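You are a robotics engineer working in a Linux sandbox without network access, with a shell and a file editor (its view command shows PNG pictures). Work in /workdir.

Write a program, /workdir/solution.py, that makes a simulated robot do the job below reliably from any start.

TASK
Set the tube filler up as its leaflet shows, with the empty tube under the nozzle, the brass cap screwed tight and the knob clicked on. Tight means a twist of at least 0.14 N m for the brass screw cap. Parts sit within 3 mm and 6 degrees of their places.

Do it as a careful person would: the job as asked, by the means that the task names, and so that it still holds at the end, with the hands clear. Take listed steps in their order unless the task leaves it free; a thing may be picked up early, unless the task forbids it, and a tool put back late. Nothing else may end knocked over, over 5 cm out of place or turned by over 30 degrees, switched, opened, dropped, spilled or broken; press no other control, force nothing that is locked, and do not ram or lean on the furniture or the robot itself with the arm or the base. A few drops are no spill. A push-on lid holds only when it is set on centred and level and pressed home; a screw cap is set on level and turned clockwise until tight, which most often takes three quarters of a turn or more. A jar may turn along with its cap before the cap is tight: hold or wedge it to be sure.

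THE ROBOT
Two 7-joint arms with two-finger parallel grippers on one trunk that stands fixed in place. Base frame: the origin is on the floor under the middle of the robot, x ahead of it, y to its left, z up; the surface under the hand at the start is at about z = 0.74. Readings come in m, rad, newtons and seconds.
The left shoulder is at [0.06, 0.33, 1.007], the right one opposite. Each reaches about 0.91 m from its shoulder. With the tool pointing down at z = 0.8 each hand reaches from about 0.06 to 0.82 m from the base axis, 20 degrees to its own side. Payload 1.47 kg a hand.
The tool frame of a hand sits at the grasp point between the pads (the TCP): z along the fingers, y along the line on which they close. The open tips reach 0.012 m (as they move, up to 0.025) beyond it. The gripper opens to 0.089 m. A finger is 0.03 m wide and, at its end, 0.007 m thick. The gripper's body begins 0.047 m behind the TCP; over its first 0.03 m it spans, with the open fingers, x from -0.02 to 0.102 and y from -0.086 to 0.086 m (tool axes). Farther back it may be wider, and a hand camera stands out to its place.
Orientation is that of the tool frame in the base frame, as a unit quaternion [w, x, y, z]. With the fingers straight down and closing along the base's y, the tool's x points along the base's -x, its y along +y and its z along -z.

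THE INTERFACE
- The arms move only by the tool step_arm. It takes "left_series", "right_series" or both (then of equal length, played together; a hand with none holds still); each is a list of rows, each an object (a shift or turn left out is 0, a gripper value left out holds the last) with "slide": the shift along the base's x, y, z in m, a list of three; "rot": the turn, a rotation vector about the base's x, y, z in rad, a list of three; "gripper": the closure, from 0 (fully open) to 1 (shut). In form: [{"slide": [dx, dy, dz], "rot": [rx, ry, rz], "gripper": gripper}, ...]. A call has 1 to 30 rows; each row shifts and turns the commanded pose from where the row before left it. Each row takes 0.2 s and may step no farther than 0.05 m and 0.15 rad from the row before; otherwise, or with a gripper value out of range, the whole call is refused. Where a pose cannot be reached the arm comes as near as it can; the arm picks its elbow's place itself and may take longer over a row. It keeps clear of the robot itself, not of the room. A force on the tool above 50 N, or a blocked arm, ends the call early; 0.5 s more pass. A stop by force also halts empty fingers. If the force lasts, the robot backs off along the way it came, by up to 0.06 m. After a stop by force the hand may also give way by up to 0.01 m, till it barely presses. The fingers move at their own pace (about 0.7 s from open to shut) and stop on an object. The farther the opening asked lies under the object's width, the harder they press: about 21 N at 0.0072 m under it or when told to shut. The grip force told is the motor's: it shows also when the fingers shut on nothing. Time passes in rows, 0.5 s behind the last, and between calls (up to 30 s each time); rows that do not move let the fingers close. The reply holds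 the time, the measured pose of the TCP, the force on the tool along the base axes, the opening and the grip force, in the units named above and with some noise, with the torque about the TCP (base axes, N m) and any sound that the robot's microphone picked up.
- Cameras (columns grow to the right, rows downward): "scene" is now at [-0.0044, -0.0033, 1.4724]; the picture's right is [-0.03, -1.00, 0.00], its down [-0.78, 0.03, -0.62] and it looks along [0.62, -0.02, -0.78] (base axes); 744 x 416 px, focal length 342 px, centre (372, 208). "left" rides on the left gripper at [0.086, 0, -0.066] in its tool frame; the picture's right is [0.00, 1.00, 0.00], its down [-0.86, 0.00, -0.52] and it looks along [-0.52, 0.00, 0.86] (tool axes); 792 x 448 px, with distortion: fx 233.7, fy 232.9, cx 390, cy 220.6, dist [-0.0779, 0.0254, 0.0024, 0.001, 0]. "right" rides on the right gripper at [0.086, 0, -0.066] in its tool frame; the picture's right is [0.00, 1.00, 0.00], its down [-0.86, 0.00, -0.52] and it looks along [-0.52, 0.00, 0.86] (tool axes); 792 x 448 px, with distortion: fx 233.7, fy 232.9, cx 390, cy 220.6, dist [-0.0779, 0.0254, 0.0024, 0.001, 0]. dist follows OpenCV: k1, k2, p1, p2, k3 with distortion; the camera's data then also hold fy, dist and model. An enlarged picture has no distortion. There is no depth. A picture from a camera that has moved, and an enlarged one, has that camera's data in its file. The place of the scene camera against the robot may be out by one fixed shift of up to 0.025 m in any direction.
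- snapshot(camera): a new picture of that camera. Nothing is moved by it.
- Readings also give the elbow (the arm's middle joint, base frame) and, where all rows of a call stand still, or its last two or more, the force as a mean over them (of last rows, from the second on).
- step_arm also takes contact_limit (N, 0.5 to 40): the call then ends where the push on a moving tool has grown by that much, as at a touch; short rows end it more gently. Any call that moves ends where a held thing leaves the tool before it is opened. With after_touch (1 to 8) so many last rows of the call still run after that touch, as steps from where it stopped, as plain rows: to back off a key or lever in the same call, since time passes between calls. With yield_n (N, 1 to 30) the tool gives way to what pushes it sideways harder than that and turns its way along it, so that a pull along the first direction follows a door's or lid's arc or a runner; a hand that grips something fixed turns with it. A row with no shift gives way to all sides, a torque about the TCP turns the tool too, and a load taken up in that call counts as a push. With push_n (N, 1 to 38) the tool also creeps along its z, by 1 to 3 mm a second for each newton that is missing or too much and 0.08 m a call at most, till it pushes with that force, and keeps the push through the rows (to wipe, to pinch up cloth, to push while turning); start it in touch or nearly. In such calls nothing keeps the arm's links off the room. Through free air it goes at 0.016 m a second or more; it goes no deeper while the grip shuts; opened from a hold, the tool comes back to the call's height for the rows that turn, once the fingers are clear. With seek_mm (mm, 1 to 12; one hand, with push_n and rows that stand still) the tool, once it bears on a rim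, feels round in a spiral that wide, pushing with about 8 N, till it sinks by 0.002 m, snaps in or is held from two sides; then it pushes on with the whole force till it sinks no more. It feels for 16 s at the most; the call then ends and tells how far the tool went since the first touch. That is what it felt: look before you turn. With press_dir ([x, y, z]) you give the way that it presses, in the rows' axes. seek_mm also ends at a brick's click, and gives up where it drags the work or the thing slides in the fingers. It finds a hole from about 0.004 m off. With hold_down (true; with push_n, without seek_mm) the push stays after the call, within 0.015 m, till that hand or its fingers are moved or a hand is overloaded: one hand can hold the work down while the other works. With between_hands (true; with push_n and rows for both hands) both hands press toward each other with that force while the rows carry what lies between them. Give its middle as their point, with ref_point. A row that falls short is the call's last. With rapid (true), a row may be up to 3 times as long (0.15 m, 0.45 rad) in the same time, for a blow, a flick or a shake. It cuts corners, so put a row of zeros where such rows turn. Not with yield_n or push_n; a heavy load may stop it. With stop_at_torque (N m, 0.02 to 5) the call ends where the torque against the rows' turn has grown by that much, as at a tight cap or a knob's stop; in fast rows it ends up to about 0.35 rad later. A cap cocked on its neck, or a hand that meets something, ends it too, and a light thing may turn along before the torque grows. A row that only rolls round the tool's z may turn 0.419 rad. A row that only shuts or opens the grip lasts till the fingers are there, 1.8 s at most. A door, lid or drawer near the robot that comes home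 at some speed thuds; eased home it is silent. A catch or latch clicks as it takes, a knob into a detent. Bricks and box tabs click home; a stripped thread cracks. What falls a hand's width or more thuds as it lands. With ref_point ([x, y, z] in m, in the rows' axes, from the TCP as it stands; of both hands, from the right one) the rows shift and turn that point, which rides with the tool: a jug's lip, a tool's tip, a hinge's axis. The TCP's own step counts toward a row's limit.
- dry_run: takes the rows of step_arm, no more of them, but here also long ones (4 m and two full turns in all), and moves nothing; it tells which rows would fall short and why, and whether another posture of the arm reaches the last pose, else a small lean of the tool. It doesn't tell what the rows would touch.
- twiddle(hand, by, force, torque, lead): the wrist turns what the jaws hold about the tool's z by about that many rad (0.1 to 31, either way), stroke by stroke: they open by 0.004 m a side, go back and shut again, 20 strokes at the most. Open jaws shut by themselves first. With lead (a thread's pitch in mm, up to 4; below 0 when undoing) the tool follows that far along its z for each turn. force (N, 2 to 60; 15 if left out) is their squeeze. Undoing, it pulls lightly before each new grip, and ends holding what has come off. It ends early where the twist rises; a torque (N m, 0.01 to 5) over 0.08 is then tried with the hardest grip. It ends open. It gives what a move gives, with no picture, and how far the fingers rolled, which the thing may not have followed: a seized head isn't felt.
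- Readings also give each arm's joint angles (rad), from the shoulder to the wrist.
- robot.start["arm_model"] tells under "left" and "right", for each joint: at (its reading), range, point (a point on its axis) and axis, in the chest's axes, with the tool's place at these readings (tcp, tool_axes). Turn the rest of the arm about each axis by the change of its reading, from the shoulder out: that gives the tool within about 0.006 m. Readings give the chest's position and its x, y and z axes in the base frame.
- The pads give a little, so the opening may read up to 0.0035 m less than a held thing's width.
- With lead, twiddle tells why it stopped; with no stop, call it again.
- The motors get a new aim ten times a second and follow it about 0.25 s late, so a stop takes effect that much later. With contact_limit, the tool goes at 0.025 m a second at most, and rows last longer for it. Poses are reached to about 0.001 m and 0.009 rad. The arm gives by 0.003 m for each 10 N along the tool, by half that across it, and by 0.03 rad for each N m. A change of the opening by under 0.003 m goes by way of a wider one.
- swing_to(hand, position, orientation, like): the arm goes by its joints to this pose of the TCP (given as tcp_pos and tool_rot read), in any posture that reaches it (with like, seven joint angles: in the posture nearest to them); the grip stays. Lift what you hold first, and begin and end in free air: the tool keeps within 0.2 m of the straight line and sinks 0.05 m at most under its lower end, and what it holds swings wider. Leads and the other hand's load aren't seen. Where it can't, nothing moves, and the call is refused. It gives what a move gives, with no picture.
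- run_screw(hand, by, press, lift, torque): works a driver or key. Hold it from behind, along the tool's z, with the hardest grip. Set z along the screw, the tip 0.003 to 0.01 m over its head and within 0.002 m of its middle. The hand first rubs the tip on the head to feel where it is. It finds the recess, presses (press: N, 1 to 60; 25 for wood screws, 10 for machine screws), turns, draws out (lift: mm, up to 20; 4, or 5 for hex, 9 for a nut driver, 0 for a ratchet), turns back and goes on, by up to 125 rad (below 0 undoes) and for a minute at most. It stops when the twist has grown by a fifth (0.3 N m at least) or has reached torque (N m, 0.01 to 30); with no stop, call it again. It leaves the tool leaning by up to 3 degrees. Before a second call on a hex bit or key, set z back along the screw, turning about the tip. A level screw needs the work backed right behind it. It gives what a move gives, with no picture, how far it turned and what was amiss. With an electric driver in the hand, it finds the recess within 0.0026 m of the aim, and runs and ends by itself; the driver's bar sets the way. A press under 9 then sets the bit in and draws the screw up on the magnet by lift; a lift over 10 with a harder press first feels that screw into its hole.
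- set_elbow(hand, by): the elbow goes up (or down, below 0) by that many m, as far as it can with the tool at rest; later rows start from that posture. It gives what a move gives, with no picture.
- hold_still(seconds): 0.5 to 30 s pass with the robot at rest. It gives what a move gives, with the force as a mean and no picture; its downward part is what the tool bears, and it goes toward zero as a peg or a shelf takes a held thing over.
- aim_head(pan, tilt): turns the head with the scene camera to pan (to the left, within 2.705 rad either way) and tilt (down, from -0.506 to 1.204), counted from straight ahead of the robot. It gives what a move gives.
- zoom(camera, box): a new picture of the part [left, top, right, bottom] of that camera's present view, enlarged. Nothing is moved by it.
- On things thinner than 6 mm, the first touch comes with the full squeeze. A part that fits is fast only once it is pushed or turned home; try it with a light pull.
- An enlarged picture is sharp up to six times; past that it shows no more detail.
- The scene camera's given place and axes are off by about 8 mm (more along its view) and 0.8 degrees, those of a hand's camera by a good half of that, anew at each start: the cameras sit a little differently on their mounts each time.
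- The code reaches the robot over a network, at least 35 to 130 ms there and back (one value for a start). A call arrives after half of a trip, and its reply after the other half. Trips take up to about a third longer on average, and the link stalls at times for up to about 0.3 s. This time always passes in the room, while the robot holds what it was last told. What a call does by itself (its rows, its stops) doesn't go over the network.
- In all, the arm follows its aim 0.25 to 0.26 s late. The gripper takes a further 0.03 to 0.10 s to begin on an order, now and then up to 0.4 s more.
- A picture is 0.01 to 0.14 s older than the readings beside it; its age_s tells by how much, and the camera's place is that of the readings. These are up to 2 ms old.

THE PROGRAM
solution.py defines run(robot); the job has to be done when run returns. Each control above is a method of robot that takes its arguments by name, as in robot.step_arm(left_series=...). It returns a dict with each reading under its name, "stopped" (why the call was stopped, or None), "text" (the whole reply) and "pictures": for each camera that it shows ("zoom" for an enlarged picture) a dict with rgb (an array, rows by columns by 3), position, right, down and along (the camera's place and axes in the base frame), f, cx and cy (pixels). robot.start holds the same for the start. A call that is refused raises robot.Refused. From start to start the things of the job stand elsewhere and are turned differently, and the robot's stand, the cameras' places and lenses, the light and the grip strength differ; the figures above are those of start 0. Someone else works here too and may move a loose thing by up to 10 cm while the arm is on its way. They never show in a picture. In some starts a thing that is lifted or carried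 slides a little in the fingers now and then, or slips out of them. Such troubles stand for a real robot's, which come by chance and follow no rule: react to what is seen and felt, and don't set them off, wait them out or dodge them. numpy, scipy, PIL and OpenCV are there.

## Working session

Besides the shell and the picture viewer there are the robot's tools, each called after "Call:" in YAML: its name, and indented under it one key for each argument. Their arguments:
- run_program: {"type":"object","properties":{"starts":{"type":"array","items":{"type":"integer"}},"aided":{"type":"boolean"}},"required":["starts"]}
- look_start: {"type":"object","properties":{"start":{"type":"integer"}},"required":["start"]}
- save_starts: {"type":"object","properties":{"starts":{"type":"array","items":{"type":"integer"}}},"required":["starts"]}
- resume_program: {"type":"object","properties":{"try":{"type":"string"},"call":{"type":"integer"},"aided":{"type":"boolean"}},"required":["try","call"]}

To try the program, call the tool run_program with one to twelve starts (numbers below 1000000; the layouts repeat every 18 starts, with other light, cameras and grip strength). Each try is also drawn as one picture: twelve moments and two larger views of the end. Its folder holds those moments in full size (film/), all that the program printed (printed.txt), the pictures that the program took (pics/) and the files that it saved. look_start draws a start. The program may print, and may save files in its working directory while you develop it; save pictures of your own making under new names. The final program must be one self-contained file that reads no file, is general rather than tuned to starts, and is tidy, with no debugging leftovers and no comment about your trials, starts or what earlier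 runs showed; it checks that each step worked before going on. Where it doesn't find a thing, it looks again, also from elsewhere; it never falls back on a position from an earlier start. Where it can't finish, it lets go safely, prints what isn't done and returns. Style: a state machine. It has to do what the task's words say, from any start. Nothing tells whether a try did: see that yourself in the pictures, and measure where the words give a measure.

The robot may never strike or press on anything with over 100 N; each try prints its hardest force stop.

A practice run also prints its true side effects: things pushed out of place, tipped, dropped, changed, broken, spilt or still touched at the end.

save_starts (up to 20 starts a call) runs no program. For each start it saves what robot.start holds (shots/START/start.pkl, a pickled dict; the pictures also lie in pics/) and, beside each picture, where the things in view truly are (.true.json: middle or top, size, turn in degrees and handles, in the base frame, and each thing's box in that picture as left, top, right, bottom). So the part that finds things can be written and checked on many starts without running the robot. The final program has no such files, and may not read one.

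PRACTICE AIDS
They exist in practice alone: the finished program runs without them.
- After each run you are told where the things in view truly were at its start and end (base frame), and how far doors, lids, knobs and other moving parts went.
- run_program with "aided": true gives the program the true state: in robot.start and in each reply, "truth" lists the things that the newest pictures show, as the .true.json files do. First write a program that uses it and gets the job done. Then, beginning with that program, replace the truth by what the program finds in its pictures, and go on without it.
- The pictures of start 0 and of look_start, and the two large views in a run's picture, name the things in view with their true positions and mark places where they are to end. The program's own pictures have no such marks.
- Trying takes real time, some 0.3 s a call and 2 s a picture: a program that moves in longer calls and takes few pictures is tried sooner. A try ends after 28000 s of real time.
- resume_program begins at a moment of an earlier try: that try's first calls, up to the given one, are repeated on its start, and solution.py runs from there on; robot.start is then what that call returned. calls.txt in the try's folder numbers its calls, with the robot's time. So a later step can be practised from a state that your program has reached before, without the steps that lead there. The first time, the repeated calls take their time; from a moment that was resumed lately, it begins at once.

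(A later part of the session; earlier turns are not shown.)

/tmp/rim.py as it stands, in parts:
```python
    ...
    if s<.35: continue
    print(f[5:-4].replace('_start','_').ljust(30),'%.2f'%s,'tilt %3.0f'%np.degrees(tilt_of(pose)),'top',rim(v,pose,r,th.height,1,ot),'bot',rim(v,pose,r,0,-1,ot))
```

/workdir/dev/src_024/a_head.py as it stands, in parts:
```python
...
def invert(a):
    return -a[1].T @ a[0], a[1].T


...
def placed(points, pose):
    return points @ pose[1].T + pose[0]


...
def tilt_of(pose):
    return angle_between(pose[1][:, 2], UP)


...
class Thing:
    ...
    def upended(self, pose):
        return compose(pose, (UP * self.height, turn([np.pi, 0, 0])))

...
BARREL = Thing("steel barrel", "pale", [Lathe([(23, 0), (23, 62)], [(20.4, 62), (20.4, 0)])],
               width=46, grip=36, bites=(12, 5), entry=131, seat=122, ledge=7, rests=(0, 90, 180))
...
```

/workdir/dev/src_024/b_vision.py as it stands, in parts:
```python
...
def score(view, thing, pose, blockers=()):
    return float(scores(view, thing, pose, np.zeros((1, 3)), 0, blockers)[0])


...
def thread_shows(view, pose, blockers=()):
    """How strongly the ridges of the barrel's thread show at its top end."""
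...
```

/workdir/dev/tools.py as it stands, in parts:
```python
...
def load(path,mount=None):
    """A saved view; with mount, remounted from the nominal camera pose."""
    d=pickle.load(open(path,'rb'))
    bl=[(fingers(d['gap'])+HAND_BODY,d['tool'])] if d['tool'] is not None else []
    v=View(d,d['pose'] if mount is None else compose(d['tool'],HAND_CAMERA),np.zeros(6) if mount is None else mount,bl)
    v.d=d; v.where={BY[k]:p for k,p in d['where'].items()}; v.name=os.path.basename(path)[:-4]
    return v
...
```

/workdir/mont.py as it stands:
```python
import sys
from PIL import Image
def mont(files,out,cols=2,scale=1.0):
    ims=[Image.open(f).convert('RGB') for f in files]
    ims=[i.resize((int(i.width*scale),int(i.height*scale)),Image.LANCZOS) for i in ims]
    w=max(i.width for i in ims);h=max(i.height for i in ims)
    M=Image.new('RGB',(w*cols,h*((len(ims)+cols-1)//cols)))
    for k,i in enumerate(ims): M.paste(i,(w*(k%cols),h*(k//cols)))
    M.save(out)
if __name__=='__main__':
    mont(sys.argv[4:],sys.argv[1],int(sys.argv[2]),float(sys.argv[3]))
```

```bash
cd /workdir; PYTHONPATH=$PYTHONPATH:/workdir python3 /tmp/rim.py 'brass screw cap' | sed 's/np.float64//g' | cut -c1-130 | awk '/study|put_aside|tilt  [1-9][0-9]|tilt 1[0-9][0-9]/ || NR%6==0'
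cat > /tmp/thr.py <<'E'
from dev.tools import *
th=BARREL;name=th.name
for f in sorted(glob.glob('runs/0[12]*/v*_barrel.pkl')):
    if int(f[5:8])<16: continue
    v=load(f); it=[p for n,p in v.d['items'] if n==name]
    if not it or v.d['tool'] is None: continue
    if int(f[5:8]) in(16,19) and 'study' not in f and int(f.split('start')[1].split('/')[0]) not in (10,20,21): continue
    pose=it[0]; ot=[(t.solids,p) for t,p in v.where.items() if t is not th]
    s=score(v,th,pose,ot)
    if s<.3: continue
    eye=placed(v.eye,invert(pose))
    print(f[5:-4].replace('_start','_').ljust(30),'%.2f'%s,'tilt %3.0f'%np.degrees(tilt_of(pose)),'%.4f %.4f'%(thread_shows(v,pose,ot),thread_shows(v,th.upended(pose),ot)),'elev %.0f'%np.degrees(np.arctan2(eye[2]-.031,np.hypot(*eye[:2]))))
E
PYTHONPATH=$PYTHONPATH:/workdir python3 /tmp/thr.py
```

```text
014_2/v063_release_cap         0.75 tilt   0 top ((0.9), 36, 0.068, 0.051) bot None
014_5/v045_release_cap         0.81 tilt   0 top ((0.85), 35, 0.037, 0.019) bot None
014_8/v048_carry_cap           0.56 tilt   0 top ((0.68), 36, 0.072, 0.019) bot None
014_8/v049_insert_cap          0.70 tilt  12 top ((0.83), 36, 0.086, 0.043) bot None
014_9/v053_carry_cap           0.57 tilt   0 top ((0.67), 36, 0.069, 0.013) bot None
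015_7/v039_examine_cap         0.80 tilt   0 top ((0.86), 36, 0.033, 0.033) bot None
016_10/v064_carry_cap          0.61 tilt   0 top ((0.65), 36, 0.081, 0.021) bot None
016_13/v041_examine_cap        0.79 tilt   0 top ((0.85), 36, 0.024, 0.015) bot None
016_14/v041_carry_cap          0.59 tilt   0 top ((0.68), 36, 0.081, 0.023) bot None
016_16/v039_examine_cap        0.84 tilt   0 top ((0.87), 36, 0.034, 0.031) bot None
016_17/v041_carry_cap          0.61 tilt   0 top ((0.66), 36, 0.085, 0.019) bot None
019_13/v042_examine_cap        0.79 tilt   0 top ((0.85), 36, 0.026, 0.012) bot None
019_13/v046_study_cap          0.74 tilt   0 top ((0.82), 36, 0.008, 0.008) bot None
019_13/v047_study_cap          0.87 tilt   0 top ((0.86), 36, 0.06, 0.047) bot None
019_13/v050_release_cap        0.71 tilt   0 top ((0.86), 36, 0.032, 0.017) bot None
019_19/v040_take_cap           0.73 tilt   0 top ((0.91), 36, 0.098, 0.067) bot None
019_20/v042_release_cap        0.69 tilt   0 top ((0.9), 36, 0.094, 0.08) bot None
019_26/v043_study_cap          0.72 tilt   0 top ((0.84), 36, 0.014, 0.008) bot None
019_26/v044_study_cap          0.80 tilt   0 top ((0.85), 36, 0.021, 0.022) bot None
020_29/v129_study_cap          0.80 tilt   0 top ((0.84), 36, 0.007, 0.004) bot None
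020_29/v130_study_cap          0.80 tilt   0 top ((0.85), 36, 0.019, 0.015) bot None
020_29/v136_study_cap          0.87 tilt   0 top ((0.83), 36, 0.025, 0.014) bot None
020_29/v137_study_cap          0.77 tilt   0 top ((0.88), 36, 0.007, 0.006) bot None
025_31/v089_examine_cap        0.83 tilt   0 top ((0.87), 36, 0.029, 0.019) bot None
025_31/v093_study_cap          0.79 tilt   0 top ((0.8), 36, 0.018, 0.017) bot None
025_31/v094_study_cap          0.82 tilt   0 top ((0.86), 36, 0.02, 0.01) bot None
025_31/v097_release_cap        0.76 tilt   0 top ((0.87), 36, 0.026, 0.018) bot None
025_32/v101_study_cap          0.81 tilt   0 top ((0.95), 36, 0.069, 0.05) bot None
025_32/v102_study_cap          0.74 tilt   0 top ((0.84), 36, 0.008, 0.007) bot None
025_32/v106_study_cap          0.70 tilt   0 top ((0.89), 36, 0.057, 0.041) bot None
025_32/v107_study_cap          0.78 tilt   0 top ((0.83), 36, 0.008, 0.005) bot None
016_10/v038_examine_barrel     0.56 tilt   0 0.0071 0.0003 elev 61
016_10/v039_take_barrel        0.62 tilt   0 0.0405 0.0004 elev 43
016_10/v040_carry_barrel       0.86 tilt   0 0.0288 0.0004 elev 43
016_10/v041_release_barrel     0.49 tilt   0 0.0028 0.0004 elev 60
019_18/v033_study_barrel       0.67 tilt   0 0.0003 0.0002 elev 58
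019_18/v034_study_barrel       0.71 tilt   0 0.0018 0.0001 elev 57
019_20/v029_examine_barrel     0.75 tilt   0 0.0011 0.0003 elev 58
019_20/v030_take_barrel        0.68 tilt   0 0.0433 0.0002 elev 41
019_20/v031_carry_barrel       0.70 tilt   0 0.0329 0.0007 elev 42
019_20/v032_release_barrel     0.45 tilt   0 0.0027 0.0006 elev 60
019_21/v037_examine_barrel     0.60 tilt   0 0.0007 0.0002 elev 60
019_21/v038_take_barrel        0.80 tilt   0 0.0435 0.0001 elev 44
019_21/v039_carry_barrel       0.69 tilt   0 0.0402 0.0006 elev 46
019_21/v040_release_barrel     0.45 tilt   0 0.0028 0.0011 elev 62
020_29/v054_examine_barrel     0.53 tilt   0 0.0008 0.0003 elev 63
020_29/v055_take_barrel        0.77 tilt   0 0.0403 0.0002 elev 44
020_29/v058_study_barrel       0.73 tilt  90 0.0175 0.0001 elev -35
020_29/v059_study_barrel       0.61 tilt  90 0.0144 0.0003 elev 13
020_29/v060_take_barrel        0.59 tilt  90 0.0010 0.0001 elev -47
020_29/v061_put_aside_barrel   0.70 tilt  90 0.0023 0.0003 elev -47
020_29/v062_study_barrel       0.79 tilt  90 0.0426 0.0002 elev 0
020_29/v063_study_barrel       0.78 tilt  90 0.0178 0.0001 elev -20
020_29/v064_take_barrel        0.48 tilt  90 0.0000 0.0000 elev 78
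020_29/v065_carry_barrel       0.53 tilt   1 0.0000 0.0000 elev 80
020_29/v067_release_barrel     0.51 tilt   0 0.0010 0.0001 elev 69
025_31/v065_examine_barrel     0.69 tilt   0 0.0019 0.0004 elev 62
025_31/v066_take_barrel        0.73 tilt   0 0.0301 0.0002 elev 46
025_31/v069_study_barrel       0.65 tilt  90 0.0622 0.0001 elev 30
025_31/v070_study_barrel       0.72 tilt  90 0.0104 0.0005 elev -25
025_31/v071_take_barrel        0.56 tilt  90 0.0081 0.0002 elev 4
025_31/v072_carry_barrel       0.78 tilt   0 0.0729 0.0002 elev 4
025_31/v073_release_barrel     0.86 tilt   0 0.0431 0.0003 elev 25
025_32/v077_examine_barrel     0.54 tilt   0 0.0008 0.0006 elev 61
025_32/v078_take_barrel        0.68 tilt   0 0.0316 0.0007 elev 43
025_32/v081_study_barrel       0.70 tilt   0 0.0016 0.0001 elev 57
025_32/v082_study_barrel       0.69 tilt   0 0.0020 0.0001 elev 57
025_32/v083_take_barrel        0.79 tilt   0 0.0375 0.0002 elev 43
025_32/v084_carry_barrel       0.65 tilt   0 0.0232 0.0008 elev 43
025_32/v085_release_barrel     0.48 tilt   0 0.0008 0.0008 elev 61
```

```bash
cd /workdir; grep -v '^      #' runs/025_start31/log.txt | cut -c1-230 | grep -B7 -A3 'not between' | head -70
```

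```text
== look_for piston #461 t=1071.7 cpu=233
   changes []
   matches v078 [('[430.76  20.57 740.  ] tilt 0.0 az 0', 0.64)]
== study piston #462 t=1071.7 cpu=236
   recognise ['v079', 'v080'] [0.79, 0.8] [432.21  19.7  740.  ] tilt 0.0 az 0 believed [430.76  20.57 740.  ] tilt 0.0 az 0
== plan_grasp piston #472 t=1097.4 cpu=237
== take piston #472 t=1097.4 cpu=238
!! TROUBLE the piston is not between the fingers
== recover piston #479 t=1110.5 cpu=238
== choose piston #482 t=1120.8 cpu=238
== survey piston #482 t=1120.8 cpu=238
--
== look_for palm knob #635 t=1506.1 cpu=252
   changes [array([569.,  26.,   0.])]
   matches v103 []
== study palm knob #636 t=1506.1 cpu=255
   recognise ['v104', 'v105'] [0.85, 0.81] [576.87  12.15 753.57] tilt 0.0 az 0 believed [569.22  25.54 740.  ] tilt 0.0 az 0
== plan_grasp palm knob #651 t=1541.3 cpu=257
== take palm knob #651 t=1541.3 cpu=264
!! TROUBLE the palm knob is not between the fingers
== recover palm knob #660 t=1574.6 cpu=265
== choose palm knob #664 t=1585.7 cpu=265
== survey palm knob #664 t=1585.7 cpu=265
== study palm knob #665 t=1585.7 cpu=265
   recognise ['v108', 'v109'] [0.71, 0.82] [577.25  11.82 753.83] tilt 0.0 az 0 believed [576.87  12.15 753.57] tilt 0.0 az 0
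== plan_grasp palm knob #674 t=1605.3 cpu=266
== take palm knob #674 t=1605.3 cpu=273
!! TROUBLE the palm knob is not between the fingers
== recover palm knob #682 t=1628.8 cpu=273
== choose palm knob #686 t=1640.3 cpu=273
== survey palm knob #686 t=1640.3 cpu=273
```

```bash
cd /workdir; ls runs/025_start31/*.jpg | tail -42 | tr '\n' ' '; python3 mont.py /tmp/m.png 3 0.75 runs/025_start31/v08[0-1]*.jpg runs/025_start31/v085*.jpg runs/025_start31/v10[4-6]*.jpg runs/025_start31/v110*.jpg runs/025_start31/v114*.jpg runs/025_start31/v115*.jpg
```

```text
runs/025_start31/v080_study_piston.jpg runs/025_start31/v081_take_piston.jpg runs/025_start31/v082_survey_piston.jpg runs/025_start31/v083_study_piston.jpg runs/025_start31/v084_study_piston.jpg runs/025_start31/v085_take_piston.jpg runs/025_start31/v086_carry_piston.jpg runs/025_start31/v087_release_piston.jpg runs/025_start31/v088_survey_cap.jpg runs/025_start31/v089_examine_cap.jpg runs/025_start31/v090_take_cap.jpg runs/025_start31/v091_survey_cap.jpg runs/025_start31/v092_look_for_cap.jpg runs/025_start31/v093_study_cap.jpg runs/025_start31/v094_study_cap.jpg runs/025_start31/v095_take_cap.jpg runs/025_start31/v096_carry_cap.jpg runs/025_start31/v097_release_cap.jpg runs/025_start31/v098_tighten_cap.jpg runs/025_start31/v099_survey_knob.jpg runs/025_start31/v100_examine_knob.jpg runs/025_start31/v101_take_knob.jpg runs/025_start31/v102_survey_knob.jpg runs/025_start31/v103_look_for_knob.jpg runs/025_start31/v104_study_knob.jpg runs/025_start31/v105_study_knob.jpg runs/025_start31/v106_take_knob.jpg runs/025_start31/v107_survey_knob.jpg runs/025_start31/v108_study_knob.jpg runs/025_start31/v109_study_knob.jpg runs/025_start31/v110_take_knob.jpg runs/025_start31/v111_survey_knob.jpg runs/025_start31/v112_study_knob.jpg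 runs/025_start31/v113_study_knob.jpg runs/025_start31/v114_take_knob.jpg runs/025_start31/v115_carry_knob.jpg runs/025_start31/v116_put_aside_knob.jpg runs/025_start31/v117_study_knob.jpg runs/025_start31/v118_study_knob.jpg runs/025_start31/v119_take_knob.jpg runs/025_start31/v120_carry_knob.jpg runs/025_start31/v121_release_knob.jpg 
```

View /tmp/m.png

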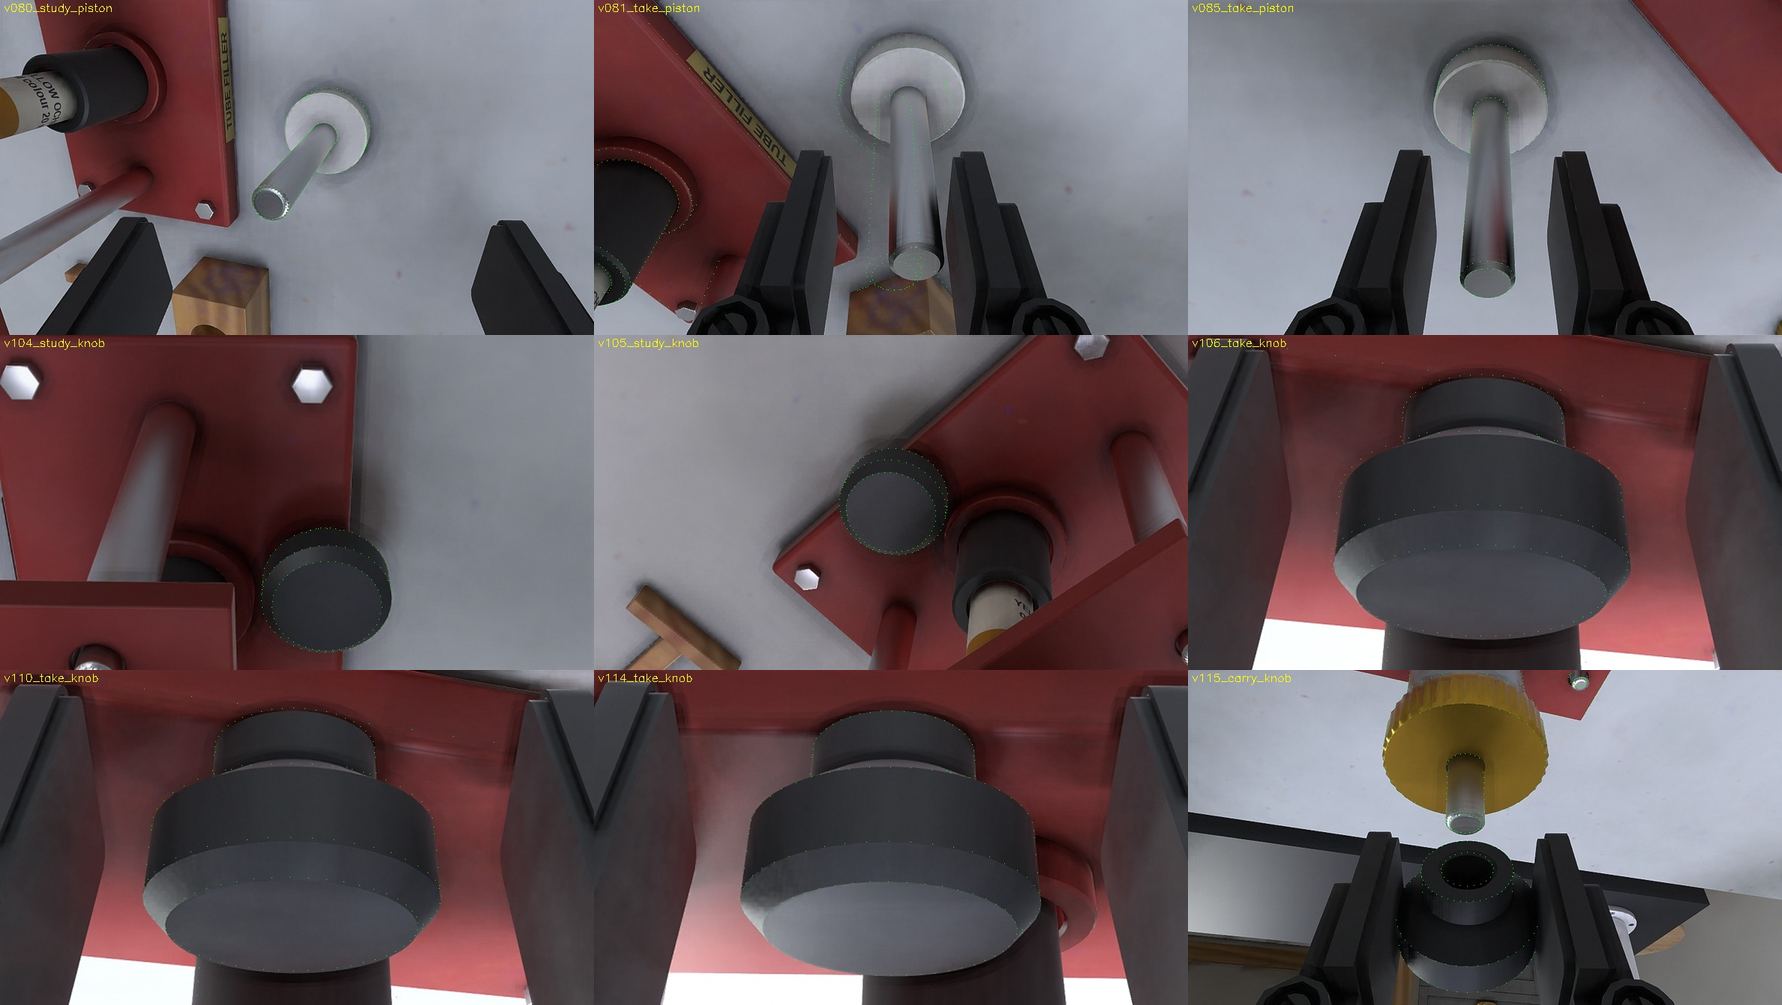

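```bash
cd /workdir; grep -A16 '== take piston #472' runs/025_start31/log.txt | cut -c1-250; grep -A22 '== take palm knob #69' runs/025_start31/log.txt | cut -c1-250;  sed -n 470,482p runs/025_start31/calls.txt | cut -c1-200
```

```text
== take piston #472 t=1097.4 cpu=238
      #473 1100.1 step_arm l n1  [412.1  32.8 838.8] F [0.1, -0.2, 1.2] gap 0.0294 0.7 q [ 1.8  2.5  0.6  0.3 -1.3] 
      #474 1101.3 step_arm l n2  [411.8  33.2 891.1] F [1.0, -1.3, 0.0] gap 0.0294 0.0 q [ 1.3  2.5  0.6  0.5 -1.3] 
      #475 1103.8 step_arm l n10  [432.9  19.9 893.4] F [0.0, -0.2, 0.1] gap 0.0294 0.1 q [ 1.1  2.1 -0.3  1.  -1.1] 
      #476 1107.0 step_arm l n13 {'contact_limit': 4} [430.6  20.1 849.9] F [0.0, -0.3, -0.2] gap 0.0294 0.1 q [ 1.1  2.1 -0.5  0.8 -1.1] 
      #477 1109.4 step_arm l n9 {'contact_limit': 4} [432.3  18.  822.2] F [0.7, 1.0, 0.9] gap 0.0294 0.0 q [ 1.   2.1 -0.5  0.8 -1. ] 
!! TROUBLE the piston is not between the fingers
== recover piston #479 t=1110.5 cpu=238
      #480 1113.0 step_arm l n9  [432.6  20.1 891.6] F [0.5, 0.6, -0.3] gap 0.0294 0.0 q [ 1.2  2.1 -0.4  1.  -1.1] 
      #481 1115.0 step_arm l n7  [ 432.6   19.  1019.8] F [-0.3, -0.5, 0.4] gap 0.0294 0.1 q [ 1.3  1.9 -0.1  1.3 -1.3] 
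      #482 1120.8 step_arm l n26  [ 280.   519.7 1021. ] F [-0.4, -0.1, -0.6] gap 0.0294 0.0 q [ 0.2  2.5  0.1  1.3 -2.4] 
== choose piston #482 t=1120.8 cpu=238
== survey piston #482 t=1120.8 cpu=238
== study piston #483 t=1120.8 cpu=238
      #484 1127.9 step_arm l n30  [ 423.1   60.4 1021.2] F [0.4, -0.9, 0.5] gap 0.0294 0.0 q [1.  2.2 1.2 1.6 1.3] 
      #485 1128.8 step_arm l n2  [ 413.4   36.2 1019.9] F [-0.1, -1.0, 0.4] gap 0.0294 0.1 q [1.  2.2 1.2 1.6 1.4] 
      #486 1131.2 step_arm l n9  [414.1  37.9 837.9] F [0.4, -0.3, 0.4] gap 0.0294 0.0 q [1.5 2.4 1.6 1.3 1.3] 
== take palm knob #696 t=1660.0 cpu=282
      #697 1669.5 step_arm l n1  [577.7 -68.5 975.2] F [-0.1, -0.6, 0.3] gap 0.054 0.0 q [ 1.   1.  -0.7  1.6 -0.6] 
      #698 1671.0 step_arm l n2  [ 577.6  -68.5 1036.6] F [-0.2, 1.2, -0.5] gap 0.054 0.0 q [ 1.   0.7 -0.7  1.7 -0.7] 
      #699 1675.0 step_arm l n17  [ 563.5   33.2 1034.1] F [-1.2, 0.6, -0.1] gap 0.054 0.2 q [ 0.8  0.7 -0.4  2.   0.7] 
      #700 1677.3 step_arm l n9  [604.4  14.8 846.8] F [0.0, 0.6, -0.5] gap 0.054 0.0 q [ 0.8  0.9 -0.5  1.6  0.7] 
      #701 1680.5 step_arm l n13 {'contact_limit': 4} [594.6   9.2 808.6] F [0.3, -0.3, 0.1] gap 0.054 0.1 q [ 0.8  1.  -0.5  1.5  0.8] 
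      #702 1683.1 step_arm l n10 {'contact_limit': 4} [589.3  11.1 781.2] F [0.2, 0.4, 0.0] gap 0.054 0.1 q [ 0.8  1.1 -0.6  1.4  0.8] 
      #705 1685.1 step_arm l n1 {'contact_limit': 4} [588.7  11.6 780.7] F [0.5, -1.2, -0.1] gap 0.054 0.0 q [ 0.8  1.1 -0.6  1.4  0.8] 
   reached palm knob left kind ('left', np.float64(-0.3), np.float64(0.011), -0.008, 0) lean 0.30 yaw 3.14 merit 8.3 [576.49  11.78 753.7 ] tilt 0.0 az 0 0.26 held [-3.12  0.   29.09]
      #706 1686.5 step_arm l n1  [588.7  11.5 780.6] F [-0.7, 0.7, -0.3] gap 0.0355 21.7 q [ 0.8  1.1 -0.6  1.4  0.8] 
      #708 1690.7 step_arm l n13 {'contact_limit': 15} [588.5  12.1 820.8] F [1.5, 0.6, 0.4] gap 0.0355 21.0 q [ 0.8  1.1 -0.5  1.5  0.8] 
== carry palm knob #708 t=1690.7 cpu=283
      #709 1693.7 step_arm l n9  [ 561.8   27.  1018.1] F [0.3, -0.1, 0.6] gap 0.0355 21.2 q [ 0.9  0.8 -0.4  1.9  0.8] 
      #710 1695.3 step_arm l n5  [ 546.1    4.5 1015.8] F [1.0, 1.5, -1.0] gap 0.0355 20.9 q [ 0.9  1.  -0.3  1.7  1.1] 
      #711 1696.0 step_arm l n1  [545.4   2.8 996.1] F [-0.4, 0.2, -0.4] gap 0.0355 21.0 q [ 0.9  1.1 -0.3  1.7  1.1] 
   sight v115 0.59 held [ 9.16  0.2  16.8 ] slid [ 12.97   0.3  -12.49] pose [549.2    3.54 977.13] tilt 70.6 az -165 stack [ 0.34  0.3  -0.  ]
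== put_aside palm knob #713 t=1697.1 cpu=285
      #714 1700.3 step_arm l n1  [ 544.8    3.2 1024.6] F [0.0, 0.9, -0.7] gap 0.0355 21.4 q [ 0.9  1.  -0.3  1.8  1. ] 
      #715 1705.2 step_arm l n21  [539.5 381.7 816.1] F [0.3, -0.4, -0.1] gap 0.0355 21.4 q [ 0.5  2.2 -0.3  0.7  1.9] 
      #716 1706.0 step_arm l n1  [540.  381.5 804. ] F [0.2, -0.5, 0.1] gap 0.0355 21.8 q [ 0.5  2.2 -0.3  0.7  2. ] 
   sight v116 0.65 held [ 9.24  0.18 16.72] slid [ 13.04   0.28 -12.58] pose [537.52 390.88 787.75] tilt 90.6 az -75 stack [0. 0. 0.]
      #719 1710.0 step_arm l n12 {'contact_limit': 3} [538.3 382.4 773.9] F [-0.4, 0.0, -0.3] gap 0.0355 21.5 q [ 0.5  2.2 -0.4  0.6  2. ] ['stopped in row 10 (left hand): the force on the tool changed by as much as was asked; the ']
      #720 1710.9 step_arm l n1  [538.3 382.5 773.8] F [0.4, -0.3, -0.5] gap 0.0481 0.0 q [ 0.5  2.2 -0.4  0.6  2. ] 
470 1096.4 s step_arm
471 1097.4 s hold_still
472 1097.5 s zoom
473 1100.1 s step_arm
474 1101.3 s step_arm
475 1103.8 s step_arm
476 1107.0 s step_arm
477 1109.4 s step_arm
478 1110.5 s hold_still
479 1110.5 s zoom
480 1113.0 s step_arm
481 1115.0 s step_arm
482 1120.8 s step_arm
```

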